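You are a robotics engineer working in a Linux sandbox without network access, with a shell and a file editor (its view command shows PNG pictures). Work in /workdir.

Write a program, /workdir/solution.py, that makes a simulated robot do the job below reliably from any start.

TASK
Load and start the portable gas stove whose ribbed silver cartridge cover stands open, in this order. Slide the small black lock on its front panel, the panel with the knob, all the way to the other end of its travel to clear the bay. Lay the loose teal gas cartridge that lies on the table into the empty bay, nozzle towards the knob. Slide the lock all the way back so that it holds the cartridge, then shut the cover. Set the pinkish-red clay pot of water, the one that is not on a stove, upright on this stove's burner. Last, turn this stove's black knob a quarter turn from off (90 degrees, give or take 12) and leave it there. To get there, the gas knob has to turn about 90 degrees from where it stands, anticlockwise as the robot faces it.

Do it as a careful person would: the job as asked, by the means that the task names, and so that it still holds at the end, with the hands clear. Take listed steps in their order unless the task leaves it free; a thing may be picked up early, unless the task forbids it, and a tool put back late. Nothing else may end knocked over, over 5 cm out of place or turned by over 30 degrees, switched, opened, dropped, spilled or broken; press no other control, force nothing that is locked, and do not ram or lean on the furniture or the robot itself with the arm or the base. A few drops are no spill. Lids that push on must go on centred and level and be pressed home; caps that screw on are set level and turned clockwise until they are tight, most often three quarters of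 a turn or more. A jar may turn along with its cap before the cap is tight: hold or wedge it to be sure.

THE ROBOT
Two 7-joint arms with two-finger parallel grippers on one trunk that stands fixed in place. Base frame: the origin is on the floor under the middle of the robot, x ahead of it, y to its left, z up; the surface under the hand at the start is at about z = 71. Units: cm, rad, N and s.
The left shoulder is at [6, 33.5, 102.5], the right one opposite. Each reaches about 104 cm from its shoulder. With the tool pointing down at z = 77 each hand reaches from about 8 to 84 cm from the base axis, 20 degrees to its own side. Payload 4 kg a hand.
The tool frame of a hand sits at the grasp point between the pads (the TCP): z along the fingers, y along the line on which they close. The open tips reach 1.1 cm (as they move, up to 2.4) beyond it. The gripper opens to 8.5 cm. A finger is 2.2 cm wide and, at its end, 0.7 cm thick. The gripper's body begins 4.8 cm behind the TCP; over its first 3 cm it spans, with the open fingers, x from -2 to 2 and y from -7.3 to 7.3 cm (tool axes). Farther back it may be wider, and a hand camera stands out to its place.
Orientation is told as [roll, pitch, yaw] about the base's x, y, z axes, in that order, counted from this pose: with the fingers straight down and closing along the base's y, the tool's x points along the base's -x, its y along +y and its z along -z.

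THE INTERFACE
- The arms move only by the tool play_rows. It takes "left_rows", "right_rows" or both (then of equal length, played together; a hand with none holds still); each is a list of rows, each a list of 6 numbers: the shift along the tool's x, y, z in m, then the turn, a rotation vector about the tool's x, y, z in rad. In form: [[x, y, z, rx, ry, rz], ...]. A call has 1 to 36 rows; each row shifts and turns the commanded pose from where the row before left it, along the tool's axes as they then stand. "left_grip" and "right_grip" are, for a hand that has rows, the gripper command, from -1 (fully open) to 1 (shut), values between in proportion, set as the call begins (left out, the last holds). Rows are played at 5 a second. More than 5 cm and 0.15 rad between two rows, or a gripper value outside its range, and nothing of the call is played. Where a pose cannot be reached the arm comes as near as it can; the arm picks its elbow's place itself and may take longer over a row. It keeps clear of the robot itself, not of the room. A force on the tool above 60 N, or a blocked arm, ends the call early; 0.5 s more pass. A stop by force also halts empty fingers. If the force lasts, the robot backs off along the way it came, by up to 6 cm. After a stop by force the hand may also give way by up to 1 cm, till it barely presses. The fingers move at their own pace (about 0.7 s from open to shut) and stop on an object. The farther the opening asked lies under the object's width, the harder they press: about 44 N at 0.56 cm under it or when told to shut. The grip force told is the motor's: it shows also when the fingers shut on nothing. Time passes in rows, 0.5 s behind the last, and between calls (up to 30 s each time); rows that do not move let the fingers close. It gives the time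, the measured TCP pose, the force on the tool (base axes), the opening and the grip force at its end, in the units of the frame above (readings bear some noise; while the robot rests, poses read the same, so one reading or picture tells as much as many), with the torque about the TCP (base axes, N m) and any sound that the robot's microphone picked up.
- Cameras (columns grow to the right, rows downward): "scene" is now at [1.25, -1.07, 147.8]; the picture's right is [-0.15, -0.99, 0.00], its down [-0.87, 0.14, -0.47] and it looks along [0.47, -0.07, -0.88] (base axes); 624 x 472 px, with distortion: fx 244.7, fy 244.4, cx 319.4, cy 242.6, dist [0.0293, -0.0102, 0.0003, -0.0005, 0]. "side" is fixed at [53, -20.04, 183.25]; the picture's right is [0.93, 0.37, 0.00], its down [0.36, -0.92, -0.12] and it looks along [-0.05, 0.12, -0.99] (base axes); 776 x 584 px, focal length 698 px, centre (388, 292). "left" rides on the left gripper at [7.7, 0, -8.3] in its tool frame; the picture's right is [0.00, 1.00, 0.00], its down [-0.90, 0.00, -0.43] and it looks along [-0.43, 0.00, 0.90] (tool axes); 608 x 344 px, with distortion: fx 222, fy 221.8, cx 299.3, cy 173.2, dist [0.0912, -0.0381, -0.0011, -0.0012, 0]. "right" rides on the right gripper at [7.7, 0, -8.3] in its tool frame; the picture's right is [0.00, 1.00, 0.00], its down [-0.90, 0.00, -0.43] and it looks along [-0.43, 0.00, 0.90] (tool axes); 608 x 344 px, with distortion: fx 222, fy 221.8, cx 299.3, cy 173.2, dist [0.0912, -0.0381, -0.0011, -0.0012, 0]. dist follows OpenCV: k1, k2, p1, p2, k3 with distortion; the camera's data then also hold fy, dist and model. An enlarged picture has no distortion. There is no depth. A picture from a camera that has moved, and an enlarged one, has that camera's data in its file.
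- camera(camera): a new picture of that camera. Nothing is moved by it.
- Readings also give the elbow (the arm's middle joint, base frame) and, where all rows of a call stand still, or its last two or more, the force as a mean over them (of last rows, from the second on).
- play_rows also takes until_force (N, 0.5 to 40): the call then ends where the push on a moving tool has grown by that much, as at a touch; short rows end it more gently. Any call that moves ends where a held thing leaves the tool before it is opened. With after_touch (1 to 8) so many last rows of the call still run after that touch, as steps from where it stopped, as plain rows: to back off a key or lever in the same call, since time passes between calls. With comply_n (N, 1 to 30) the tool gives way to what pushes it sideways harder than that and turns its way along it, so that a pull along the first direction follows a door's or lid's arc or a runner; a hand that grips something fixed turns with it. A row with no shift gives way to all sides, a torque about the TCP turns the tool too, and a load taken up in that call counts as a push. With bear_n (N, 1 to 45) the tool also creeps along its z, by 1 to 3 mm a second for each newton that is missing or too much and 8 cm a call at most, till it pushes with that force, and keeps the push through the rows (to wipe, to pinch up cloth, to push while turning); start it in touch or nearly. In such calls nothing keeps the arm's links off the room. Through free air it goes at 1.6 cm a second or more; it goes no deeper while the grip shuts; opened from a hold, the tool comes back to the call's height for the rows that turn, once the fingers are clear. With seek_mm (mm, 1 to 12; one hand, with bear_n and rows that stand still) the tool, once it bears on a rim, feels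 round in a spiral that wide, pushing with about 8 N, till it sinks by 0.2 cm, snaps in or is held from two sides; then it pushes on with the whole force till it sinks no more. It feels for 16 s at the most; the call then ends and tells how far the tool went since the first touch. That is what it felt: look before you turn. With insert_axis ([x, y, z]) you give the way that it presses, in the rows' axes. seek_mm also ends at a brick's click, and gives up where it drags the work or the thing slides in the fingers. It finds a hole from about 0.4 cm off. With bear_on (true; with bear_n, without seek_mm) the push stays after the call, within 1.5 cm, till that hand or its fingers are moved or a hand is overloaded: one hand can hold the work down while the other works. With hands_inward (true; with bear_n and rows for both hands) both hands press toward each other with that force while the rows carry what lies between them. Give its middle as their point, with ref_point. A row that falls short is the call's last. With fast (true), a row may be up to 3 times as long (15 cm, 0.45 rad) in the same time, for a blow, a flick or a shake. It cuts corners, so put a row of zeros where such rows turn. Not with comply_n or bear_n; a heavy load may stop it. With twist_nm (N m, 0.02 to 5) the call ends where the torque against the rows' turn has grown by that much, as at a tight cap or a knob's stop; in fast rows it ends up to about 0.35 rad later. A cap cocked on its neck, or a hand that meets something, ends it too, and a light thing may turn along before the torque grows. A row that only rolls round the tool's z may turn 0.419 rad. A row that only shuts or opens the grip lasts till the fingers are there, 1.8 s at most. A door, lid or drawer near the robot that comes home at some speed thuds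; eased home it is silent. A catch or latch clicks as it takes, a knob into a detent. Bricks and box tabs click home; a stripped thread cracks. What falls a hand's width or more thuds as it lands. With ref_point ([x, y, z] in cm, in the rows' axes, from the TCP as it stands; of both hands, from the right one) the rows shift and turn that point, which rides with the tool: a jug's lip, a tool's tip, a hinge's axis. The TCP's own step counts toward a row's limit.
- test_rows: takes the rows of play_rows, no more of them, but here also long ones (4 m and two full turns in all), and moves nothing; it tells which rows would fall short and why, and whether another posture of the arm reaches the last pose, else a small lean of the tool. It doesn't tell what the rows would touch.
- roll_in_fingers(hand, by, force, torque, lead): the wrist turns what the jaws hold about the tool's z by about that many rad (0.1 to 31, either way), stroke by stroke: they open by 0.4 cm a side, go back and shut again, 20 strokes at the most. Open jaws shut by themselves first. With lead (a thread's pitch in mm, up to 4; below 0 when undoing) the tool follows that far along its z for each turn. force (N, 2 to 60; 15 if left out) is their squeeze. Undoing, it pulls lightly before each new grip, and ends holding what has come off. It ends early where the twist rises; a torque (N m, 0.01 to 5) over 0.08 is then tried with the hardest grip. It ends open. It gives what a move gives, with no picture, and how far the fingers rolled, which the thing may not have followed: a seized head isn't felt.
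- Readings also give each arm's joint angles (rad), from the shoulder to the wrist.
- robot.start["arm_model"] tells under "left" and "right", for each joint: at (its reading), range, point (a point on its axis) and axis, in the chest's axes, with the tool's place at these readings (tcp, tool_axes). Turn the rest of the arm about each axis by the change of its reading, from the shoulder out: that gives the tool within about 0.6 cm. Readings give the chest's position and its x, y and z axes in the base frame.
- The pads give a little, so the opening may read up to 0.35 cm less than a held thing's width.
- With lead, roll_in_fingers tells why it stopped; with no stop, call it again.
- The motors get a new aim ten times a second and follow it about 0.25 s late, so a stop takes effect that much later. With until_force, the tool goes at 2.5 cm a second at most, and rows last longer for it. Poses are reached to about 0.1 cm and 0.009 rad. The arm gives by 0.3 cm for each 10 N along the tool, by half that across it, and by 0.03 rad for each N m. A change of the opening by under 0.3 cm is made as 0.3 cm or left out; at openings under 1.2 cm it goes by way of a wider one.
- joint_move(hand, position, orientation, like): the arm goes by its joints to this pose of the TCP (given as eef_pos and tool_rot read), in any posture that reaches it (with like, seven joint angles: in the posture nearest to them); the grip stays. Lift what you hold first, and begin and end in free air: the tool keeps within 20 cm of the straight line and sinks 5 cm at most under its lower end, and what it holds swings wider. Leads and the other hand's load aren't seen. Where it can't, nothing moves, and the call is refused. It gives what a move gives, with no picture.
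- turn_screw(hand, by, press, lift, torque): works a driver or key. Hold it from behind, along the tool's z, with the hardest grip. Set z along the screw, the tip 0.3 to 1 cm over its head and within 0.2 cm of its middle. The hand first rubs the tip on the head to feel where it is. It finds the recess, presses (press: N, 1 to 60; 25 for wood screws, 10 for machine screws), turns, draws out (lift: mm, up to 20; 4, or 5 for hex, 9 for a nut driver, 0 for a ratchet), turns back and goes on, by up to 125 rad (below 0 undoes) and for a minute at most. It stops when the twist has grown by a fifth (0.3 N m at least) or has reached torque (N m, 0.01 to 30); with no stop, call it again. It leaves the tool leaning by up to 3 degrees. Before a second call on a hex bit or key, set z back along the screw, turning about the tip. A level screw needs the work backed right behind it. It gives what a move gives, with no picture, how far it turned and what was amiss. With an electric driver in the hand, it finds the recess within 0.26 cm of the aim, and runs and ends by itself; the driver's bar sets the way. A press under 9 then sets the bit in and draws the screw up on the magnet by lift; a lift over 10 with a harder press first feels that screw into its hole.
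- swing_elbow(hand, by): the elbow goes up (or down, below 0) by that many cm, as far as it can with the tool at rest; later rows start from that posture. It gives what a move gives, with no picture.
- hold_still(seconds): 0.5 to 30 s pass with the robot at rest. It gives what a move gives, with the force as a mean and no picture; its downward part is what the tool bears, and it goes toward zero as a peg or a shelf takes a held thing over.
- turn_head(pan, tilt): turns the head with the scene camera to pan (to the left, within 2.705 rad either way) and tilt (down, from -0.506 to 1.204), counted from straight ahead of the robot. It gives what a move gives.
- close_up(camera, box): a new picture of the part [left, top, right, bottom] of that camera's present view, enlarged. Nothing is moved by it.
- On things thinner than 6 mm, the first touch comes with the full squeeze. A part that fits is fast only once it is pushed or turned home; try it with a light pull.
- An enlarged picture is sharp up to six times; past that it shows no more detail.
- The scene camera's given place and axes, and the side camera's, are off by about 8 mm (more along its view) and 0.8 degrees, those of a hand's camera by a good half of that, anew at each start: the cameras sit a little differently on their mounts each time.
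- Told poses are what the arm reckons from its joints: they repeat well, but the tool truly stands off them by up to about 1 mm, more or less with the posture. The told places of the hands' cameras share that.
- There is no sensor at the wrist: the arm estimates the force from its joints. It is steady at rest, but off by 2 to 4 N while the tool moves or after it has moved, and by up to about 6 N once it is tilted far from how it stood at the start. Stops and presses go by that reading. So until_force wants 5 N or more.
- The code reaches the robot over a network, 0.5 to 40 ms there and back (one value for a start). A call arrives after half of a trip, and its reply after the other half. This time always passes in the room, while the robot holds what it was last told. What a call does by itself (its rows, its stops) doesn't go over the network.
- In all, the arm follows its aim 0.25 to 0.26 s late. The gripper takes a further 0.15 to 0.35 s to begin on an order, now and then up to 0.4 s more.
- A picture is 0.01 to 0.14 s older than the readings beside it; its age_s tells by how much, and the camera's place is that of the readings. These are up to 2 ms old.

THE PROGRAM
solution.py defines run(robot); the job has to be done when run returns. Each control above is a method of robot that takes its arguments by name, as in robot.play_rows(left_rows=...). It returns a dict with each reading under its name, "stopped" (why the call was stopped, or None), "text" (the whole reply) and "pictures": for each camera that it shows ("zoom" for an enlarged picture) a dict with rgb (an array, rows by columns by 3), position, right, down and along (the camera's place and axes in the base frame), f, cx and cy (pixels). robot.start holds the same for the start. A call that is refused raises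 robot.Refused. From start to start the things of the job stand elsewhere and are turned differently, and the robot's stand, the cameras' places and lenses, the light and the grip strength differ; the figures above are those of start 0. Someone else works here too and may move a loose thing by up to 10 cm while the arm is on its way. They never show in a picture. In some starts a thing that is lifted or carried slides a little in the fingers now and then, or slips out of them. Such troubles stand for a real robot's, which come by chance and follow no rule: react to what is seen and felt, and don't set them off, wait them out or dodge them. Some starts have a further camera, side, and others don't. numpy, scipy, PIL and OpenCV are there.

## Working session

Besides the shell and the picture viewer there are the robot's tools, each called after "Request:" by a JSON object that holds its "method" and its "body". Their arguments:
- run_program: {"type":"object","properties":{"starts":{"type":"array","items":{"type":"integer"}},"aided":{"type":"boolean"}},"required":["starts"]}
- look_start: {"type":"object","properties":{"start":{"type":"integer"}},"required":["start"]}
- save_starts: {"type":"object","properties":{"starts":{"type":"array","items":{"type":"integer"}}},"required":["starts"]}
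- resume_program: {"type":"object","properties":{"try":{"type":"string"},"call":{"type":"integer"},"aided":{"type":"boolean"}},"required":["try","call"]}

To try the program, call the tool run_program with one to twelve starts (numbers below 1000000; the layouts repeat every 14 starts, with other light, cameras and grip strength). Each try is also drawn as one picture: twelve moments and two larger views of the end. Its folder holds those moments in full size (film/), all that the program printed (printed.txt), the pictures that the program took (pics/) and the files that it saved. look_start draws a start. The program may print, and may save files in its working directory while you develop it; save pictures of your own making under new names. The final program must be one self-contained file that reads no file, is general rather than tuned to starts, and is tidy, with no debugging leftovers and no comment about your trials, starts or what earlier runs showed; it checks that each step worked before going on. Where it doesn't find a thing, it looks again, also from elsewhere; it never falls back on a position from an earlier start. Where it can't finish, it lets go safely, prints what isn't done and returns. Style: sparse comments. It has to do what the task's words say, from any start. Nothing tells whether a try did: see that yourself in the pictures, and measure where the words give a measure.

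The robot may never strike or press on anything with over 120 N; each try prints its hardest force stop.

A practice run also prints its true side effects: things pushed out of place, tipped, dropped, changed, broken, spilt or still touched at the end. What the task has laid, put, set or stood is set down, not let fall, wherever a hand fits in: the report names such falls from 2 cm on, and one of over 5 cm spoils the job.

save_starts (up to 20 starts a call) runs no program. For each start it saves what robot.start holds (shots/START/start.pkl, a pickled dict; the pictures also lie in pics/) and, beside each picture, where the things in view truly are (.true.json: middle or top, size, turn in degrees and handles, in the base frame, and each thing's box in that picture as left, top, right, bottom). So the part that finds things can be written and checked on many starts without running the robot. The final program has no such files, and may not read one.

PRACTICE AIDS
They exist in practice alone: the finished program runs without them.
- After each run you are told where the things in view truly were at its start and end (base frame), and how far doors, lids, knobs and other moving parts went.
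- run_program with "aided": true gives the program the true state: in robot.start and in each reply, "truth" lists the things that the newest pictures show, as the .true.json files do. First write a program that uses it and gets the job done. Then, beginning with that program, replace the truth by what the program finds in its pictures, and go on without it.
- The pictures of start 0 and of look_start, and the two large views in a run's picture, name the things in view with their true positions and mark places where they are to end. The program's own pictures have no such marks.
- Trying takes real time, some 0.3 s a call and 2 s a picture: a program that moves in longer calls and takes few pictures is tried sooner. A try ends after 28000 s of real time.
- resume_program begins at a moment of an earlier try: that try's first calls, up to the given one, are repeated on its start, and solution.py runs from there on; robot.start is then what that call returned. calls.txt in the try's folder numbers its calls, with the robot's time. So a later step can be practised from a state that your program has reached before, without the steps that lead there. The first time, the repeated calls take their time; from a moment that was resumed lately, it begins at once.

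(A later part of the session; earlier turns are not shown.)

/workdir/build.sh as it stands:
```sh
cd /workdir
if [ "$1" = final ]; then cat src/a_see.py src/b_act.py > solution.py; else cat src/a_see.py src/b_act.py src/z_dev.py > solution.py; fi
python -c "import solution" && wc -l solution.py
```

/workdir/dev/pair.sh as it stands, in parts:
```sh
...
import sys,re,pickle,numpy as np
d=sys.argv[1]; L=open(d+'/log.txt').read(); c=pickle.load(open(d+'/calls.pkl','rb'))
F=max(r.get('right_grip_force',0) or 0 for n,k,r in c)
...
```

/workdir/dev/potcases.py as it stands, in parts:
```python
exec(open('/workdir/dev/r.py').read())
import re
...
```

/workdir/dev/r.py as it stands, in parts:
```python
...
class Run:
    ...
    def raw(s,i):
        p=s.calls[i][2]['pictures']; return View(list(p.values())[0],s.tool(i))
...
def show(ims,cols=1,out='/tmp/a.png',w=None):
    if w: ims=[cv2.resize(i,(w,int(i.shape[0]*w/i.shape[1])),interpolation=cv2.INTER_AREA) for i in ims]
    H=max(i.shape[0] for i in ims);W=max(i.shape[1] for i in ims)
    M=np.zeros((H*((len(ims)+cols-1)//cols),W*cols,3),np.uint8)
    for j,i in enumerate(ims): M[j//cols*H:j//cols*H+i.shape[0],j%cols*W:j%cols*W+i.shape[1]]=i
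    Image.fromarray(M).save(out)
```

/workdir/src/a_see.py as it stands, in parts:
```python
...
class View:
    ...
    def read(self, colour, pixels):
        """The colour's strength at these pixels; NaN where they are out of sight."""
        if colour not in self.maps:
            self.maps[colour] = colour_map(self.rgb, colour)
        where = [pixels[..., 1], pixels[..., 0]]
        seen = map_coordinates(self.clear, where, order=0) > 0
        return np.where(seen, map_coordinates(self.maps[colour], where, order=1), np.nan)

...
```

Request:
{"method": "run_program", "body": {"starts": [521,522,523,524,525,526,527,528,529,530,531,532], "aided": true}}

```text
start 521: the program ran to its end; ended at 256 s after 155 calls; force stops 0; side effects: none; picture: runs/066_start521/film.png
truly, at the start (base frame, cm): cartridge lock middle [38.9, 11.1, 78.2], slid to 4.2 (shut 0.0, open 4.2); gas cartridge middle [47.9, -12.0, 74.2], turned -90.0 degrees; first stove cartridge bay top [46.1, 9.2, 72.9], turned -85.0 degrees; cartridge cover middle [46.8, 0.8, 77.3], turned to 100.0 degrees (shut 0.0, open 100.0); clay pot middle [80.1, -14.2, 74.5], turned -83.0 degrees; first stove burner top [43.7, 26.2, 80.9], turned -85.0 degrees; gas knob middle [31.0, 7.9, 76.1], turned to 0.0 degrees (shut 0.0, open 100.0); wind guard middle [43.7, 26.2, 80.9], turned -85.0 degrees; gas stove middle [44.0, 21.4, 76.0], turned -85.0 degrees; folded hand towel middle [41.1, 48.1, 72.2], its own corners [[31.7, 53.3, 71.3], [31.6, 52.5, 71.9], [30.7, 51.6, 72.4], [32.3, 53.4, 73.0]], 27% lying open
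truly, at the end (base frame, cm): cartridge lock middle [38.9, 11.1, 78.2], slid to 4.2 (shut 0.0, open 4.2); gas cartridge middle [46.0, 9.4, 76.2], turned -86.0 degrees; first stove cartridge bay top [46.1, 9.2, 72.9], turned -85.0 degrees; cartridge cover middle [46.2, 7.8, 78.9], turned to -0.0 degrees (shut 0.0, open 100.0); clay pot middle [43.9, 26.3, 84.4], turned -65.0 degrees; first stove burner top [43.7, 26.2, 80.9], turned -85.0 degrees; gas knob middle [31.0, 7.9, 76.1], turned to 89.4 degrees (shut 0.0, open 100.0); wind guard middle [43.7, 26.2, 80.9], turned -85.0 degrees; wooden pestle middle [43.1, 72.2, 85.1], turned -100.0 degrees; folded hand towel middle [41.1, 48.1, 72.2], its own corners [[31.7, 53.3, 71.3], [31.6, 52.5, 71.9], [30.7, 51.6, 72.4], [32.3, 53.4, 73.0]], 27% lying open; gas stove middle [44.0, 21.4, 76.0], turned -85.0 degrees
truly, parts that move: cartridge lock slides from 0 (shut) to 42 (open) mm: 42 at the start, -0 to 42 on the way, 42 at the end; cartridge cover turns from 0 (shut) to 100 (open) degrees: 100 at the start, -0 to 100 on the way, -0 at the end; gas knob turns from 0 (shut) to 100 (open) degrees: 0 at the start, 0 to 89.4 on the way, 89.4 at the end
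Done.

start 522: the program ran to its end; ended at 357 s after 216 calls; force stops 0; side effects: none; picture: runs/066_start522/film.png
truly, at the start (base frame, cm): cartridge lock middle [43.9, 6.1, 78.2], slid to 4.2 (shut 0.0, open 4.2); gas cartridge middle [52.9, -17.0, 74.2], turned -90.0 degrees; first stove cartridge bay top [51.1, 4.2, 72.9], turned -85.0 degrees; cartridge cover middle [51.8, -4.2, 77.3], turned to 100.0 degrees (shut 0.0, open 100.0); clay pot middle [90.9, -0.3, 74.5], turned -78.0 degrees; first stove burner top [48.7, 21.2, 80.9], turned -85.0 degrees; gas knob middle [36.0, 2.9, 76.1], turned to 0.0 degrees (shut 0.0, open 100.0); wind guard middle [48.7, 21.2, 80.9], turned -85.0 degrees; gas stove middle [49.0, 16.4, 76.0], turned -85.0 degrees; folded hand towel middle [46.1, 43.1, 72.2], its own corners [[36.7, 48.3, 71.3], [36.6, 47.5, 71.9], [35.7, 46.6, 72.4], [37.3, 48.4, 73.0]], 27% lying open; wooden pestle middle [48.1, 67.2, 85.1], turned -100.0 degrees
truly, at the end (base frame, cm): cartridge lock middle [43.9, 6.1, 78.2], slid to 4.2 (shut 0.0, open 4.2); gas cartridge middle [51.4, 4.3, 76.2], turned -86.0 degrees; first stove cartridge bay top [51.1, 4.2, 72.9], turned -86.0 degrees; cartridge cover middle [51.2, 2.8, 78.9], turned to -0.0 degrees (shut 0.0, open 100.0); clay pot middle [48.7, 21.4, 84.4], turned -66.0 degrees; first stove burner top [48.7, 21.2, 80.9], turned -86.0 degrees; gas knob middle [36.0, 3.0, 76.1], turned to 89.2 degrees (shut 0.0, open 100.0); wooden pestle middle [48.1, 67.2, 85.1], turned -100.0 degrees; folded hand towel middle [46.1, 43.1, 72.2], its own corners [[36.7, 48.3, 71.3], [36.6, 47.5, 71.9], [35.7, 46.6, 72.4], [37.3, 48.4, 73.0]], 27% lying open; wind guard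 middle [48.7, 21.2, 80.9], turned -86.0 degrees; wooden mortar middle [46.7, 70.4, 79.4], turned -50.0 degrees
truly, parts that move: cartridge lock slides from 0 (shut) to 42 (open) mm: 42 at the start, -0 to 42 on the way, 42 at the end; cartridge cover turns from 0 (shut) to 100 (open) degrees: 100 at the start, -0 to 100 on the way, -0 at the end; gas knob turns from 0 (shut) to 100 (open) degrees: 0 at the start, 0 to 89.2 on the way, 89.2 at the end
Interrupted: stopped in row 5 (right hand): the held thing left the tool; the commanded pose is now the measured one
Interrupted: stopped in row 11 (right hand): the held thing left the tool; the commanded pose is now the measured one
Done.

start 523: the program ran to its end; ended at 332 s after 197 calls; force stops 0; side effects: none; picture: runs/066_start523/film.png
truly, at the start (base frame, cm): cartridge lock middle [43.9, 1.1, 78.2], slid to 4.2 (shut 0.0, open 4.2); gas cartridge middle [52.8, -22.0, 74.2], turned -90.0 degrees; first stove cartridge bay top [51.1, -0.8, 72.9], turned -86.0 degrees; cartridge cover middle [51.8, -9.2, 77.3], turned to 100.0 degrees (shut 0.0, open 100.0); clay pot middle [89.8, -7.0, 74.5], turned -174.0 degrees; first stove burner top [48.7, 16.2, 80.9], turned -86.0 degrees; gas knob middle [36.0, -2.1, 76.1], turned to 0.0 degrees (shut 0.0, open 100.0); wind guard middle [48.7, 16.2, 80.9], turned -86.0 degrees; gas stove middle [49.0, 11.4, 76.0], turned -86.0 degrees; folded hand towel middle [46.1, 38.1, 72.2], its own corners [[36.7, 43.3, 71.3], [36.6, 42.5, 71.9], [35.7, 41.6, 72.4], [37.3, 43.3, 73.0]], 27% lying open; wooden pestle middle [48.1, 62.2, 85.1], turned -100.0 degrees
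truly, at the end (base frame, cm): cartridge lock middle [43.9, 1.1, 78.2], slid to 4.2 (shut 0.0, open 4.2); gas cartridge middle [51.0, -0.4, 76.2], turned -85.0 degrees; first stove cartridge bay top [51.1, -0.8, 72.9], turned -86.0 degrees; cartridge cover middle [51.2, -2.3, 78.9], turned to -0.0 degrees (shut 0.0, open 100.0); clay pot middle [49.1, 16.2, 84.4], turned 155.0 degrees; first stove burner top [48.7, 16.2, 80.9], turned -86.0 degrees; gas knob middle [36.0, -2.1, 76.1], turned to 91.9 degrees (shut 0.0, open 100.0); wooden pestle middle [48.1, 62.2, 85.1], turned -100.0 degrees; wooden mortar middle [46.7, 65.4, 79.4], turned -50.0 degrees; folded hand towel middle [46.1, 38.1, 72.2], its own corners [[36.7, 43.3, 71.3], [36.6, 42.5, 71.9], [35.7, 41.6, 72.4], [37.3, 43.3, 73.0]], 27% lying open; chopping board middle [48.1, 62.5, 72.9], turned -90.0 degrees; wind guard middle [48.7, 16.2, 80.9], turned -86.0 degrees
truly, parts that move: cartridge lock slides from 0 (shut) to 42 (open) mm: 42 at the start, -0 to 42 on the way, 42 at the end; cartridge cover turns from 0 (shut) to 100 (open) degrees: 100 at the start, -0 to 100 on the way, -0 at the end; gas knob turns from 0 (shut) to 100 (open) degrees: 0 at the start, 0 to 92.1 on the way, 91.9 at the end
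Interrupted: stopped in row 5 (right hand): the held thing left the tool; the commanded pose is now the measured one
Done.

start 524: the program ran to its end; ended at 284 s after 171 calls; force stops 0; side effects: none; picture: runs/066_start524/film.png
truly, at the start (base frame, cm): cartridge lock middle [43.9, 11.1, 78.2], slid to 4.2 (shut 0.0, open 4.2); gas cartridge middle [52.8, -12.0, 74.2], turned -90.0 degrees; first stove cartridge bay top [51.1, 9.2, 72.9], turned -86.0 degrees; cartridge cover middle [51.8, 0.8, 77.3], turned to 100.0 degrees (shut 0.0, open 100.0); clay pot middle [88.4, -17.5, 74.5], turned -151.0 degrees; first stove burner top [48.7, 26.2, 80.9], turned -86.0 degrees; gas knob middle [36.0, 7.9, 76.1], turned to 0.0 degrees (shut 0.0, open 100.0); wind guard middle [48.7, 26.2, 80.9], turned -86.0 degrees; gas stove middle [49.0, 21.4, 76.0], turned -86.0 degrees; folded hand towel middle [46.1, 48.1, 72.2], its own corners [[36.7, 53.3, 71.3], [36.6, 52.5, 71.9], [35.7, 51.6, 72.4], [37.3, 53.3, 73.0]], 27% lying open; wooden pestle middle [48.1, 72.2, 85.1], turned -100.0 degrees
truly, at the end (base frame, cm): cartridge lock middle [43.9, 11.1, 78.2], slid to 4.2 (shut 0.0, open 4.2); gas cartridge middle [51.3, 9.5, 76.2], turned 94.0 degrees; first stove cartridge bay top [51.1, 9.2, 72.9], turned -86.0 degrees; cartridge cover middle [51.2, 7.7, 78.9], turned to -0.0 degrees (shut 0.0, open 100.0); clay pot middle [48.1, 26.6, 84.4], turned 179.0 degrees; first stove burner top [48.7, 26.2, 80.9], turned -86.0 degrees; gas knob middle [36.0, 7.9, 76.1], turned to 90.3 degrees (shut 0.0, open 100.0); wind guard middle [48.7, 26.2, 80.9], turned -86.0 degrees; wooden pestle middle [48.1, 72.2, 85.1], turned -100.0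 degrees; folded hand towel middle [46.1, 48.1, 72.2], its own corners [[36.7, 53.3, 71.3], [36.6, 52.5, 71.9], [35.7, 51.6, 72.4], [37.3, 53.3, 73.0]], 27% lying open; gas stove middle [49.0, 21.4, 76.0], turned -86.0 degrees
truly, parts that move: cartridge lock slides from 0 (shut) to 42 (open) mm: 42 at the start, -0 to 42 on the way, 42 at the end; cartridge cover turns from 0 (shut) to 100 (open) degrees: 100 at the start, -0 to 100 on the way, -0 at the end; gas knob turns from 0 (shut) to 100 (open) degrees: 0 at the start, 0 to 90.3 on the way, 90.3 at the end
Done.

start 525: the program ran to its end; ended at 258 s after 155 calls; force stops 0; side effects: none; picture: runs/066_start525/film.png
truly, at the start (base frame, cm): cartridge lock middle [43.9, 6.1, 78.2], slid to 4.2 (shut 0.0, open 4.2); gas cartridge middle [52.8, -17.0, 74.2], turned -90.0 degrees; first stove cartridge bay top [51.1, 4.2, 72.9], turned -86.0 degrees; cartridge cover middle [51.8, -4.2, 77.3], turned to 100.0 degrees (shut 0.0, open 100.0); clay pot middle [91.0, -22.9, 74.5], turned -132.0 degrees; first stove burner top [48.7, 21.2, 80.9], turned -86.0 degrees; gas knob middle [36.0, 2.9, 76.1], turned to 0.0 degrees (shut 0.0, open 100.0); wind guard middle [48.7, 21.2, 80.9], turned -86.0 degrees; gas stove middle [49.0, 16.4, 76.0], turned -86.0 degrees; folded hand towel middle [46.1, 43.1, 72.2], its own corners [[36.7, 48.3, 71.3], [36.6, 47.5, 71.9], [35.7, 46.6, 72.4], [37.3, 48.3, 73.0]], 27% lying open
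truly, at the end (base frame, cm): cartridge lock middle [43.9, 6.1, 78.2], slid to 4.2 (shut 0.0, open 4.2); gas cartridge middle [50.9, 4.5, 76.2], turned -86.0 degrees; first stove cartridge bay top [51.1, 4.2, 72.9], turned -86.0 degrees; cartridge cover middle [51.2, 2.7, 78.9], turned to -0.0 degrees (shut 0.0, open 100.0); clay pot middle [49.4, 21.0, 84.4], turned -176.0 degrees; first stove burner top [48.7, 21.2, 80.9], turned -86.0 degrees; gas knob middle [36.0, 2.9, 76.1], turned to 91.1 degrees (shut 0.0, open 100.0); wooden pestle middle [48.1, 67.2, 85.1], turned -100.0 degrees; folded hand towel middle [46.1, 43.1, 72.2], its own corners [[36.7, 48.3, 71.3], [36.6, 47.5, 71.9], [35.7, 46.6, 72.4], [37.3, 48.3, 73.0]], 27% lying open; wind guard middle [48.7, 21.2, 80.9], turned -86.0 degrees; wooden mortar middle [46.7, 70.4, 79.4], turned -50.0 degrees
truly, parts that move: cartridge lock slides from 0 (shut) to 42 (open) mm: 42 at the start, -0 to 42 on the way, 42 at the end; cartridge cover turns from 0 (shut) to 100 (open) degrees: 100 at the start, -0 to 100 on the way, -0 at the end; gas knob turns from 0 (shut) to 100 (open) degrees: 0 at the start, 0 to 91.7 on the way, 91.1 at the end
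Done.

start 526: the program ran to its end; ended at 249 s after 155 calls; force stops 0; side effects: none; picture: runs/066_start526/film.png
truly, at the start (base frame, cm): cartridge lock middle [38.9, 1.1, 78.2], slid to 4.2 (shut 0.0, open 4.2); gas cartridge middle [47.8, -22.0, 74.2], turned -90.0 degrees; first stove cartridge bay top [46.1, -0.8, 72.9], turned -86.0 degrees; cartridge cover middle [46.8, -9.2, 77.3], turned to 100.0 degrees (shut 0.0, open 100.0); clay pot middle [78.1, -24.0, 74.5], turned 178.0 degrees; first stove burner top [43.7, 16.2, 80.9], turned -86.0 degrees; gas knob middle [31.0, -2.1, 76.1], turned to 0.0 degrees (shut 0.0, open 100.0); wind guard middle [43.7, 16.2, 80.9], turned -86.0 degrees; gas stove middle [44.0, 11.4, 76.0], turned -86.0 degrees; folded hand towel middle [41.1, 38.1, 72.2], its own corners [[31.7, 43.3, 71.3], [31.6, 42.5, 71.9], [30.7, 41.6, 72.4], [32.3, 43.3, 73.0]], 27% lying open
truly, at the end (base frame, cm): cartridge lock middle [38.9, 1.1, 78.2], slid to 4.2 (shut 0.0, open 4.2); gas cartridge middle [46.3, -0.9, 76.2], turned -84.0 degrees; first stove cartridge bay top [46.1, -0.8, 72.9], turned -86.0 degrees; cartridge cover middle [46.2, -2.3, 78.9], turned to -0.0 degrees (shut 0.0, open 100.0); clay pot middle [44.0, 16.2, 84.4], turned 129.0 degrees; first stove burner top [43.7, 16.2, 80.9], turned -86.0 degrees; gas knob middle [31.0, -2.1, 76.1], turned to 91.1 degrees (shut 0.0, open 100.0); wooden pestle middle [43.1, 62.2, 85.1], turned -100.0 degrees; wooden mortar middle [41.7, 65.4, 79.4], turned -50.0 degrees; folded hand towel middle [41.1, 38.1, 72.2], its own corners [[31.7, 43.3, 71.3], [31.6, 42.5, 71.9], [30.7, 41.6, 72.4], [32.3, 43.3, 73.0]], 27% lying open; chopping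 board middle [43.1, 62.5, 72.9], turned -90.0 degrees; wind guard middle [43.7, 16.2, 80.9], turned -86.0 degrees; non-slip mat middle [42.8, 61.3, 71.2], turned -90.0 degrees
truly, parts that move: cartridge lock slides from 0 (shut) to 42 (open) mm: 42 at the start, -0 to 42 on the way, 42 at the end; cartridge cover turns from 0 (shut) to 100 (open) degrees: 100 at the start, -0 to 100 on the way, -0 at the end; gas knob turns from 0 (shut) to 100 (open) degrees: 0 at the start, 0 to 91.2 on the way, 91.1 at the end
Done.

start 527: the program ran to its end; ended at 257 s after 156 calls; force stops 0; side effects: none; picture: runs/066_start527/film.png
truly, at the start (base frame, cm): cartridge lock middle [43.9, 6.1, 78.2], slid to 4.2 (shut 0.0, open 4.2); gas cartridge middle [52.8, -17.0, 74.2], turned -90.0 degrees; first stove cartridge bay top [51.1, 4.2, 72.9], turned -86.0 degrees; cartridge cover middle [51.8, -4.2, 77.3], turned to 100.0 degrees (shut 0.0, open 100.0); clay pot middle [92.1, -8.9, 74.5], turned -1.0 degrees; first stove burner top [48.7, 21.2, 80.9], turned -86.0 degrees; gas knob middle [36.0, 2.9, 76.1], turned to 0.0 degrees (shut 0.0, open 100.0); wind guard middle [48.7, 21.2, 80.9], turned -86.0 degrees; gas stove middle [49.0, 16.4, 76.0], turned -86.0 degrees; folded hand towel middle [46.1, 43.1, 72.2], its own corners [[36.7, 48.3, 71.3], [36.6, 47.5, 71.9], [35.7, 46.6, 72.4], [37.3, 48.3, 73.0]], 27% lying open
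truly, at the end (base frame, cm): cartridge lock middle [43.9, 6.1, 78.2], slid to 4.2 (shut 0.0, open 4.2); gas cartridge middle [51.2, 4.7, 76.1], turned -86.0 degrees; first stove cartridge bay top [51.1, 4.2, 72.9], turned -86.0 degrees; cartridge cover middle [51.2, 2.7, 78.9], turned to -0.0 degrees (shut 0.0, open 100.0); clay pot middle [48.3, 21.5, 84.4], turned -26.0 degrees; first stove burner top [48.7, 21.2, 80.9], turned -86.0 degrees; gas knob middle [36.0, 2.9, 76.1], turned to 91.5 degrees (shut 0.0, open 100.0); wooden pestle middle [48.1, 67.2, 85.1], turned -100.0 degrees; folded hand towel middle [46.1, 43.1, 72.2], its own corners [[36.7, 48.3, 71.3], [36.6, 47.5, 71.9], [35.7, 46.6, 72.4], [37.3, 48.3, 73.0]], 27% lying open; wind guard middle [48.7, 21.2, 80.9], turned -86.0 degrees; wooden mortar middle [46.7, 70.4, 79.4], turned -50.0 degrees
truly, parts that move: cartridge lock slides from 0 (shut) to 42 (open) mm: 42 at the start, -0 to 42 on the way, 42 at the end; cartridge cover turns from 0 (shut) to 100 (open) degrees: 100 at the start, -0 to 100 on the way, -0 at the end; gas knob turns from 0 (shut) to 100 (open) degrees: 0 at the start, 0 to 91.7 on the way, 91.5 at the end
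Done.

start 528: the program ran to its end; ended at 257 s after 156 calls; force stops 0; side effects: none; picture: runs/066_start528/film.png
truly, at the start (base frame, cm): cartridge lock middle [48.9, 6.1, 78.2], slid to 4.2 (shut 0.0, open 4.2); gas cartridge middle [57.8, -17.0, 74.2], turned -90.0 degrees; first stove cartridge bay top [56.1, 4.2, 72.9], turned -86.0 degrees; cartridge cover middle [56.8, -4.2, 77.3], turned to 100.0 degrees (shut 0.0, open 100.0); clay pot middle [89.2, -23.4, 74.5], turned 44.0 degrees; first stove burner top [53.7, 21.2, 80.9], turned -86.0 degrees; gas knob middle [41.0, 2.9, 76.1], turned to 0.0 degrees (shut 0.0, open 100.0); wind guard middle [53.7, 21.2, 80.9], turned -86.0 degrees; gas stove middle [54.0, 16.4, 76.0], turned -86.0 degrees; folded hand towel middle [51.1, 43.1, 72.2], its own corners [[41.7, 48.3, 71.3], [41.6, 47.5, 71.9], [40.7, 46.6, 72.4], [42.3, 48.3, 73.0]], 27% lying open
truly, at the end (base frame, cm): cartridge lock middle [48.9, 6.1, 78.2], slid to 4.2 (shut 0.0, open 4.2); gas cartridge middle [56.6, 4.3, 76.2], turned -85.0 degrees; first stove cartridge bay top [56.1, 4.2, 72.9], turned -86.0 degrees; cartridge cover middle [56.2, 2.7, 78.9], turned to -0.0 degrees (shut 0.0, open 100.0); clay pot middle [53.7, 21.3, 84.4], turned 0.0 degrees; first stove burner top [53.7, 21.2, 80.9], turned -86.0 degrees; gas knob middle [41.0, 2.9, 76.1], turned to 89.6 degrees (shut 0.0, open 100.0); wooden pestle middle [53.1, 67.2, 85.1], turned -100.0 degrees; folded hand towel middle [51.1, 43.1, 72.2], its own corners [[41.7, 48.3, 71.3], [41.6, 47.5, 71.9], [40.7, 46.6, 72.4], [42.3, 48.3, 73.0]], 27% lying open; wind guard middle [53.7, 21.2, 80.9], turned -86.0 degrees; wooden mortar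 middle [51.7, 70.4, 79.4], turned -50.0 degrees
truly, parts that move: cartridge lock slides from 0 (shut) to 42 (open) mm: 42 at the start, -0 to 42 on the way, 42 at the end; cartridge cover turns from 0 (shut) to 100 (open) degrees: 100 at the start, -0 to 100 on the way, -0 at the end; gas knob turns from 0 (shut) to 100 (open) degrees: 0 at the start, 0 to 89.6 on the way, 89.6 at the end
Done.

start 529: the program ran to its end; ended at 259 s after 155 calls; force stops 0; side effects: none; picture: runs/066_start529/film.png
truly, at the start (base frame, cm): cartridge lock middle [43.9, 6.1, 78.2], slid to 4.2 (shut 0.0, open 4.2); gas cartridge middle [52.8, -17.0, 74.2], turned -90.0 degrees; first stove cartridge bay top [51.1, 4.2, 72.9], turned -86.0 degrees; cartridge cover middle [51.8, -4.2, 77.3], turned to 100.0 degrees (shut 0.0, open 100.0); clay pot middle [90.4, -13.7, 74.5], turned -80.0 degrees; first stove burner top [48.7, 21.2, 80.9], turned -86.0 degrees; gas knob middle [36.0, 2.9, 76.1], turned to 0.0 degrees (shut 0.0, open 100.0); wind guard middle [48.7, 21.2, 80.9], turned -86.0 degrees; gas stove middle [49.0, 16.4, 76.0], turned -86.0 degrees; folded hand towel middle [46.1, 43.1, 72.2], its own corners [[36.7, 48.3, 71.3], [36.6, 47.5, 71.9], [35.7, 46.6, 72.4], [37.3, 48.3, 73.0]], 27% lying open
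truly, at the end (base frame, cm): cartridge lock middle [43.9, 6.1, 78.2], slid to 4.2 (shut 0.0, open 4.2); gas cartridge middle [51.0, 4.5, 76.2], turned -86.0 degrees; first stove cartridge bay top [51.1, 4.2, 72.9], turned -86.0 degrees; cartridge cover middle [51.2, 2.7, 78.9], turned to -0.0 degrees (shut 0.0, open 100.0); clay pot middle [48.7, 21.4, 84.4], turned -63.0 degrees; first stove burner top [48.7, 21.2, 80.9], turned -86.0 degrees; gas knob middle [36.0, 2.9, 76.1], turned to 91.5 degrees (shut 0.0, open 100.0); wooden pestle middle [48.1, 67.2, 85.1], turned -100.0 degrees; folded hand towel middle [46.1, 43.1, 72.2], its own corners [[36.7, 48.3, 71.3], [36.6, 47.5, 71.9], [35.7, 46.6, 72.4], [37.3, 48.3, 73.0]], 27% lying open; wind guard middle [48.7, 21.2, 80.9], turned -86.0 degrees; wooden mortar middle [46.7, 70.4, 79.4], turned -50.0 degrees
truly, parts that move: cartridge lock slides from 0 (shut) to 42 (open) mm: 42 at the start, -0 to 42 on the way, 42 at the end; cartridge cover turns from 0 (shut) to 100 (open) degrees: 100 at the start, -0 to 100 on the way, -0 at the end; gas knob turns from 0 (shut) to 100 (open) degrees: 0 at the start, 0 to 91.6 on the way, 91.5 at the end
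Done.

start 530: the program ran to its end; ended at 254 s after 154 calls; force stops 0; side effects: none; picture: runs/066_start530/film.png
truly, at the start (base frame, cm): cartridge lock middle [43.9, 6.1, 78.2], slid to 4.2 (shut 0.0, open 4.2); gas cartridge middle [52.8, -17.0, 74.2], turned -90.0 degrees; first stove cartridge bay top [51.1, 4.2, 72.9], turned -86.0 degrees; cartridge cover middle [51.8, -4.2, 77.3], turned to 100.0 degrees (shut 0.0, open 100.0); clay pot middle [84.0, -25.3, 74.5], turned -117.0 degrees; first stove burner top [48.7, 21.2, 80.9], turned -86.0 degrees; gas knob middle [36.0, 2.9, 76.1], turned to 0.0 degrees (shut 0.0, open 100.0); wind guard middle [48.7, 21.2, 80.9], turned -86.0 degrees; gas stove middle [49.0, 16.4, 76.0], turned -86.0 degrees; folded hand towel middle [46.1, 43.1, 72.2], its own corners [[36.7, 48.3, 71.3], [36.6, 47.5, 71.9], [35.7, 46.6, 72.4], [37.3, 48.3, 73.0]], 27% lying open; wooden pestle middle [48.1, 67.2, 85.1], turned -100.0 degrees
truly, at the end (base frame, cm): cartridge lock middle [43.9, 6.1, 78.2], slid to 4.2 (shut 0.0, open 4.2); gas cartridge middle [51.6, 4.6, 76.2], turned -86.0 degrees; first stove cartridge bay top [51.1, 4.2, 72.9], turned -86.0 degrees; cartridge cover middle [51.2, 2.7, 78.9], turned to -0.0 degrees (shut 0.0, open 100.0); clay pot middle [48.8, 21.3, 84.4], turned -167.0 degrees; first stove burner top [48.7, 21.2, 80.9], turned -86.0 degrees; gas knob middle [36.0, 2.9, 76.1], turned to 91.4 degrees (shut 0.0, open 100.0); wooden pestle middle [48.1, 67.2, 85.1], turned -100.0 degrees; folded hand towel middle [46.1, 43.1, 72.2], its own corners [[36.7, 48.3, 71.3], [36.6, 47.5, 71.9], [35.7, 46.6, 72.4], [37.3, 48.3, 73.0]], 27% lying open; wind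 guard middle [48.7, 21.2, 80.9], turned -86.0 degrees; wooden mortar middle [46.7, 70.4, 79.4], turned -50.0 degrees
truly, parts that move: cartridge lock slides from 0 (shut) to 42 (open) mm: 42 at the start, -0 to 42 on the way, 42 at the end; cartridge cover turns from 0 (shut) to 100 (open) degrees: 100 at the start, -0 to 100 on the way, -0 at the end; gas knob turns from 0 (shut) to 100 (open) degrees: 0 at the start, 0 to 91.8 on the way, 91.4 at the end
Done.

start 531: the program ran to its end; ended at 250 s after 156 calls; force stops 0; side effects: none; picture: runs/066_start531/film.png
truly, at the start (base frame, cm): cartridge lock middle [48.9, 6.1, 78.2], slid to 4.2 (shut 0.0, open 4.2); gas cartridge middle [57.8, -17.0, 74.2], turned -90.0 degrees; first stove cartridge bay top [56.1, 4.2, 72.9], turned -86.0 degrees; cartridge cover middle [56.8, -4.2, 77.3], turned to 100.0 degrees (shut 0.0, open 100.0); clay pot middle [84.8, -17.1, 74.5], turned 8.0 degrees; first stove burner top [53.7, 21.2, 80.9], turned -86.0 degrees; gas knob middle [41.0, 2.9, 76.1], turned to 0.0 degrees (shut 0.0, open 100.0); wind guard middle [53.7, 21.2, 80.9], turned -86.0 degrees; gas stove middle [54.0, 16.4, 76.0], turned -86.0 degrees; folded hand towel middle [51.1, 43.1, 72.2], its own corners [[41.7, 48.3, 71.3], [41.6, 47.5, 71.9], [40.7, 46.6, 72.4], [42.3, 48.3, 73.0]], 27% lying open
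truly, at the end (base frame, cm): cartridge lock middle [48.9, 6.1, 78.2], slid to 4.2 (shut 0.0, open 4.2); gas cartridge middle [56.7, 4.6, 76.2], turned -86.0 degrees; first stove cartridge bay top [56.1, 4.2, 72.9], turned -86.0 degrees; cartridge cover middle [56.2, 2.7, 78.9], turned to -0.0 degrees (shut 0.0, open 100.0); clay pot middle [54.1, 21.2, 84.4], turned -25.0 degrees; first stove burner top [53.7, 21.2, 80.9], turned -86.0 degrees; gas knob middle [41.0, 2.9, 76.1], turned to 90.5 degrees (shut 0.0, open 100.0); wooden pestle middle [53.1, 67.2, 85.1], turned -100.0 degrees; folded hand towel middle [51.1, 43.1, 72.2], its own corners [[41.7, 48.3, 71.3], [41.6, 47.5, 71.9], [40.7, 46.6, 72.4], [42.3, 48.3, 73.0]], 27% lying open; wind guard middle [53.7, 21.2, 80.9], turned -86.0 degrees; wooden mortar middle [51.7, 70.4, 79.4], turned -50.0 degrees
truly, parts that move: cartridge lock slides from 0 (shut) to 42 (open) mm: 42 at the start, -0 to 42 on the way, 42 at the end; cartridge cover turns from 0 (shut) to 100 (open) degrees: 100 at the start, -0 to 100 on the way, -0 at the end; gas knob turns from 0 (shut) to 100 (open) degrees: 0 at the start, 0 to 90.5 on the way, 90.5 at the end
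Done.

start 532: the program ran to its end; ended at 344 s after 209 calls; force stops 0; side effects: none; picture: runs/066_start532/film.png
truly, at the start (base frame, cm): cartridge lock middle [43.9, 6.1, 78.2], slid to 4.2 (shut 0.0, open 4.2); gas cartridge middle [52.8, -17.0, 74.2], turned -90.0 degrees; first stove cartridge bay top [51.1, 4.2, 72.9], turned -86.0 degrees; cartridge cover middle [51.8, -4.2, 77.3], turned to 100.0 degrees (shut 0.0, open 100.0); clay pot middle [81.6, -16.5, 74.5], turned -175.0 degrees; first stove burner top [48.7, 21.2, 80.9], turned -86.0 degrees; gas knob middle [36.0, 2.9, 76.1], turned to 0.0 degrees (shut 0.0, open 100.0); wind guard middle [48.7, 21.2, 80.9], turned -86.0 degrees; gas stove middle [49.0, 16.4, 76.0], turned -86.0 degrees; folded hand towel middle [46.1, 43.1, 72.2], its own corners [[36.7, 48.3, 71.3], [36.6, 47.5, 71.9], [35.7, 46.6, 72.4], [37.3, 48.3, 73.0]], 27% lying open; wooden pestle middle [48.1, 67.2, 85.1], turned -100.0 degrees
truly, at the end (base frame, cm): cartridge lock middle [43.9, 6.1, 78.2], slid to 4.2 (shut 0.0, open 4.2); gas cartridge middle [51.4, 4.7, 76.2], turned 94.0 degrees; first stove cartridge bay top [51.1, 4.2, 72.9], turned -86.0 degrees; cartridge cover middle [51.2, 2.7, 78.9], turned to -0.0 degrees (shut 0.0, open 100.0); clay pot middle [48.7, 21.5, 84.4], turned 155.0 degrees; first stove burner top [48.7, 21.2, 80.9], turned -86.0 degrees; gas knob middle [36.0, 2.9, 76.1], turned to 90.4 degrees (shut 0.0, open 100.0); wooden pestle middle [48.1, 67.2, 85.1], turned -100.0 degrees; folded hand towel middle [46.1, 43.1, 72.2], its own corners [[36.7, 48.3, 71.3], [36.6, 47.5, 71.9], [35.7, 46.6, 72.4], [37.3, 48.3, 73.0]], 27% lying open; wind guard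 middle [48.7, 21.2, 80.9], turned -86.0 degrees; wooden mortar middle [46.7, 70.4, 79.4], turned -50.0 degrees
truly, parts that move: cartridge lock slides from 0 (shut) to 42 (open) mm: 42 at the start, -0 to 42 on the way, 42 at the end; cartridge cover turns from 0 (shut) to 100 (open) degrees: 100 at the start, -0 to 100 on the way, -0 at the end; gas knob turns from 0 (shut) to 100 (open) degrees: 0 at the start, 0 to 90.4 on the way, 90.4 at the end
Interrupted: stopped in row 5 (right hand): the held thing left the tool; the commanded pose is now the measured one
Done.
```

```bash
cd /workdir; sh dev/pair.sh 066; cat > /tmp/s3.py <<'E'
exec(open('/workdir/dev/r.py').read())
import re,os
ims=[]
for d in sorted(glob.glob('/workdir/runs/066*')):
    L=open(d+'/log.txt').read(); R=Run(os.path.basename(d))
    n=int(re.findall(r'#(\d+) == cartridge_seated True',L)[-1]); i=max(c for c in R.cams if c<=n)
    im=R.raw(i).rgb[60:320,150:400].copy(); cv2.putText(im,d[-3:],(4,16),0,.6,(255,255,0),2); ims.append(im)
show(ims,6)
E
python /tmp/s3.py
```

```text
066_start521 F40 cart 1 shift 0 open 0 left 0 tow 1 take 2 carry 1 lock 5 knob 1 inner 9 w 1.08 1.16 down [(85.71, 86.05, False)] sup 0.76 joint 0 short 0 Done.
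066_start522 F28 cart 4 shift 1 open 0 left 2 tow 1 take 2 carry 1 lock 6 knob 1 inner 3 w 1.08 1.19 down [(85.92, 85.98, True)] sup 0.85 joint 0 short 0 Done.
066_start523 F25 cart 3 shift 1 open 0 left 1 tow 1 take 2 carry 1 lock 6 knob 1 inner 5 w 0.72 0.81 down [(85.75, 85.97, False)] sup 0.76 joint 1 short 0 Done.
066_start524 F36 cart 2 shift 0 open 0 left 0 tow 1 take 2 carry 1 lock 6 knob 1 inner 5 w 0.84 0.88 down [(85.82, 85.68, False)] sup 0.76 joint 0 short 0 Done.
066_start525 F30 cart 1 shift 0 open 0 left 0 tow 1 take 2 carry 1 lock 5 knob 1 inner 5 w 0.88 0.95 down [(85.92, 85.92, False)] sup 0.79 joint 0 short 0 Done.
066_start526 F28 cart 1 shift 0 open 0 left 0 tow 1 take 2 carry 1 lock 5 knob 1 inner 3 w 0.8 0.8 down [(85.73, 85.74, False)] sup 0.88 joint 0 short 0 Done.
066_start527 F21 cart 1 shift 0 open 0 left 0 tow 1 take 2 carry 1 lock 5 knob 1 inner 4 w 0.71 0.92 down [(85.85, 86.1, True)] sup 0.75 joint 1 short 0 Done.
066_start528 F25 cart 1 shift 0 open 0 left 0 tow 1 take 2 carry 1 lock 5 knob 1 inner 3 w 0.75 0.81 down [(85.69, 85.86, False)] sup 0.66 joint 0 short 0 Done.
066_start529 F37 cart 1 shift 0 open 0 left 0 tow 1 take 2 carry 1 lock 5 knob 1 inner 8 w 1.08 1.27 down [(85.75, 86.01, False)] sup 0.82 joint 0 short 0 Done.
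066_start530 F22 cart 1 shift 0 open 0 left 0 tow 1 take 2 carry 1 lock 5 knob 1 inner 5 w 1.04 1.04 down [(85.7, 85.89, False)] sup 0.77 joint 0 short 0 Done.
066_start531 F26 cart 1 shift 0 open 0 left 0 tow 1 take 2 carry 1 lock 5 knob 1 inner 2 w 0.79 0.79 down [(85.76, 85.74, False)] sup 0.76 joint 0 short 0 Done.
066_start532 F40 cart 4 shift 1 open 0 left 1 tow 1 take 2 carry 1 lock 7 knob 1 inner 4 w 0.64 0.8 down [(86.14, 86.34, True)] sup 0.74 joint 0 short 0 Done.
```

View /tmp/a.png

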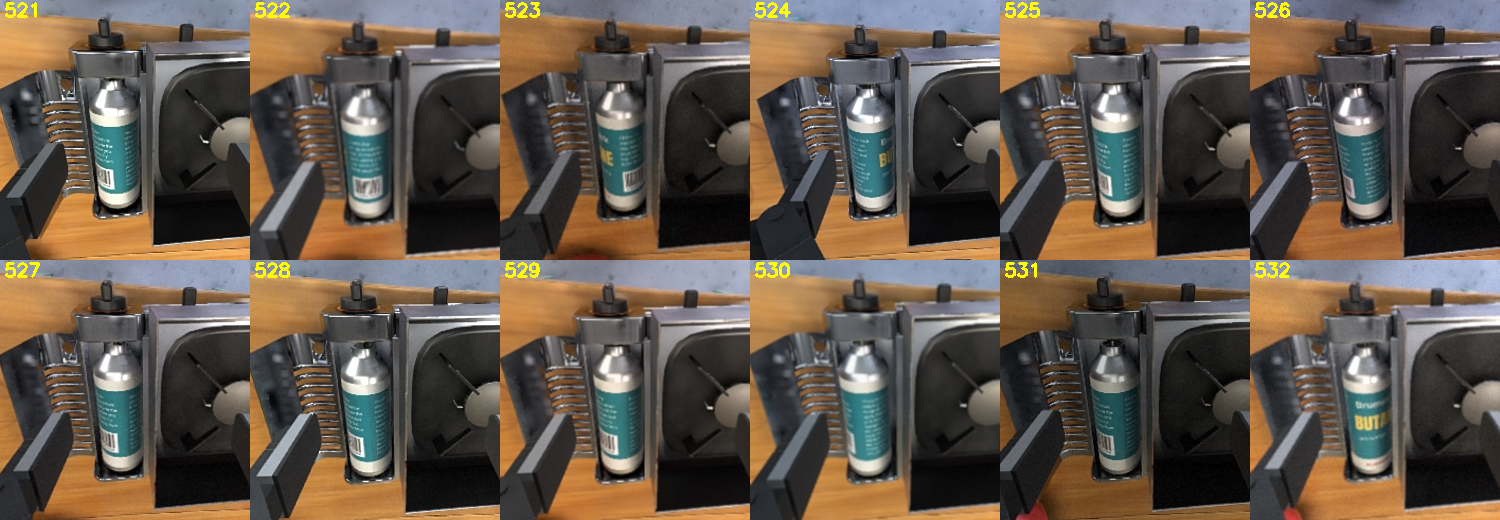

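```bash
cd /workdir; for s in 522 523 532; do echo "--- $s"; grep -E "left the tool|camera right.*cartridge=|== (shift_c|take_cart|lay_cart|put_back|cartridge_seated|open_cover)" runs/066_start$s/log.txt | sed "s/'until_force'/uf/" | sed 's/ q \[[^]]*\]//' | cut -c1-170 | head -24; done
```

```text
--- 522
 10.2 #6   camera right lock=4.2 cartridge=([52.9, -17.0, 74.2], -90.0, 90) cover=100.0 pot=([90.9, -0.3, 74.5], -78.0, 0) knob=0.0 guard=([48.7, 21.2, 80.9], -85.0, 0)
 57.7 #46   camera right cartridge=([52.9, -16.9, 77.2], -90.0, 90)
 60.4 #48   camera right cartridge=([52.9, -17.0, 89.4], -90.0, 90)
 60.4 #48 == take_cartridge True
 62.4 #49   rows 9  [54.11, -7.74, 91.41] F [1.7, 0.3, -0.9] w 1.4 stopped in row 5 (right hand): the held thing left the tool; the commanded pose is now the heard: thud
 66.8 #51 == put_back None
 69.1 #54   camera right cartridge=([52.0, -8.0, 74.3], -88.0, 90)
 69.1 #54 == cartridge_seated False
 88.7 #66   rows 11  [60.07, -16.88, 77.16] F [-1.3, -5.3, -1.8] w 0.25 stopped in row 11 (right hand): the held thing left the tool; the commanded pose is now th
 92.7 #68 == put_back None
 97.5 #72   camera right cartridge=([52.1, -13.3, 74.3], -73.0, 90)
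 97.5 #72 == cartridge_seated False
114.5 #83 == shift_cartridge None
131.9 #87 == put_back None
136.3 #91   camera right cartridge=([54.0, -18.8, 74.3], -86.0, 90)
136.3 #91 == cartridge_seated False
151.6 #103   camera right cartridge=([54.0, -18.8, 77.3], -85.0, 90)
154.3 #105   camera right cartridge=([54.0, -18.7, 89.5], -86.0, 90)
154.3 #105 == take_cartridge True
157.4 #107   camera right cartridge=([51.0, 1.3, 90.4], -93.0, 105)
159.4 #109   camera right cartridge=([51.0, 2.3, 85.7], -92.0, 104)
170.5 #114 == lay_cartridge None
172.4 #117   camera right cartridge=([51.4, 4.3, 76.2], -86.0, 90)
172.4 #117 == cartridge_seated True
--- 523
  9.5 #6   camera right lock=4.2 cartridge=([52.8, -22.0, 74.2], -90.0, 90) cover=100.0 pot=([89.8, -7.0, 74.5], -174.0, 0) knob=0.0 guard=([48.7, 16.2, 80.9], -86.0, 0)
 58.1 #46   camera right cartridge=([52.8, -21.9, 77.3], -90.0, 90)
 60.5 #47   rows 8  [54.93, -21.88, 87.05] F [0.6, 0.0, 0.3] w 2.83 stopped in row 5 (right hand): the held thing left the tool; the commanded pose is now the
 64.7 #49 == put_back None
 67.4 #52   camera right cartridge=([52.8, -18.2, 74.3], -90.0, 90)
 67.4 #52 == cartridge_seated False
 83.7 #63 == shift_cartridge None
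101.1 #67 == put_back None
105.5 #71   camera right cartridge=([53.9, -23.2, 74.3], -86.0, 90)
105.5 #71 == cartridge_seated False
120.1 #83   camera right cartridge=([53.9, -23.2, 77.2], -86.0, 90)
122.8 #85   camera right cartridge=([53.9, -23.1, 89.4], -86.0, 90)
122.8 #85 == take_cartridge True
125.9 #87   camera right cartridge=([51.0, -3.7, 90.7], -113.0, 105)
128.0 #89   camera right cartridge=([50.9, -2.7, 85.6], -112.0, 104)
139.0 #94 == lay_cartridge None
140.9 #97   camera right cartridge=([51.0, -0.4, 76.2], -85.0, 90)
140.9 #97 == cartridge_seated True
--- 532
  9.5 #6   camera right lock=4.2 cartridge=([52.8, -17.0, 74.2], -90.0, 90) cover=100.0 pot=([81.6, -16.5, 74.5], -175.0, 0) knob=0.0 guard=([48.7, 21.2, 80.9], -86.0, 0)
 55.2 #44 == take_cartridge False
 59.6 #48   camera right cartridge=([61.2, -14.4, 74.2], 130.0, 90)
 59.6 #48 == cartridge_seated False
 83.5 #61 == shift_cartridge None
101.9 #65 == put_back None
112.2 #70   camera right cartridge=([53.7, -18.5, 74.2], 95.0, 90)
112.2 #70 == cartridge_seated False
127.6 #82   camera right cartridge=([53.7, -18.4, 77.2], 95.0, 90)
129.6 #83   rows 8  [55.88, -18.32, 87.56] F [-1.0, 0.2, -0.7] w 3.2 stopped in row 5 (right hand): the held thing left the tool; the commanded pose is now the
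133.7 #85 == put_back None
136.6 #88   camera right cartridge=([54.4, -18.0, 74.3], 95.0, 90)
136.6 #88 == cartridge_seated False
152.1 #100   camera right cartridge=([54.4, -18.0, 77.2], 95.0, 90)
154.8 #102   camera right cartridge=([54.5, -18.0, 89.3], 95.0, 90)
154.8 #102 == take_cartridge True
157.9 #104   camera right cartridge=([51.1, 1.4, 90.6], 94.0, 104)
160.0 #106   camera right cartridge=([50.9, 2.3, 85.8], 94.0, 103)
171.4 #111 == lay_cartridge None
173.3 #114   camera right cartridge=([51.4, 4.7, 76.2], 94.0, 90)
173.3 #114 == cartridge_seated True
```

```bash
cd /workdir; sh build.sh final; tail -22 solution.py; cp solution.py dev/final_v9.py
```

```text
1284 solution.py
            self.put_back()
        self.arm.move(raised(self.arm.pose, self.table + CLEAR_HEIGHT))
        self.arm.move(ASIDE["right"], opening=WIDE_OPEN)


def run(robot):
    job = Job(robot)
    steps = [("find the stove", job.prepare),
             ("slide the lock clear", lambda: job.slide_lock(LOCK_CLEAR)),
             ("lay the cartridge in the bay", job.load_cartridge),
             ("slide the lock back", lambda: job.slide_lock(LOCK_HOLDING)),
             ("shut the cover", job.shut_cover),
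             ("set the pot on the burner", job.set_pot),
             ("turn the knob", job.light)]
    try:
        while steps:
            steps[0][1]()
            steps.pop(0)
        print("Done.")
    except (Unfinished, robot.Refused) as trouble:
        print(f"Stopped: {trouble}. Not done: {', '.join(name for name, _ in steps)}.")
    job.stand_clear()
```

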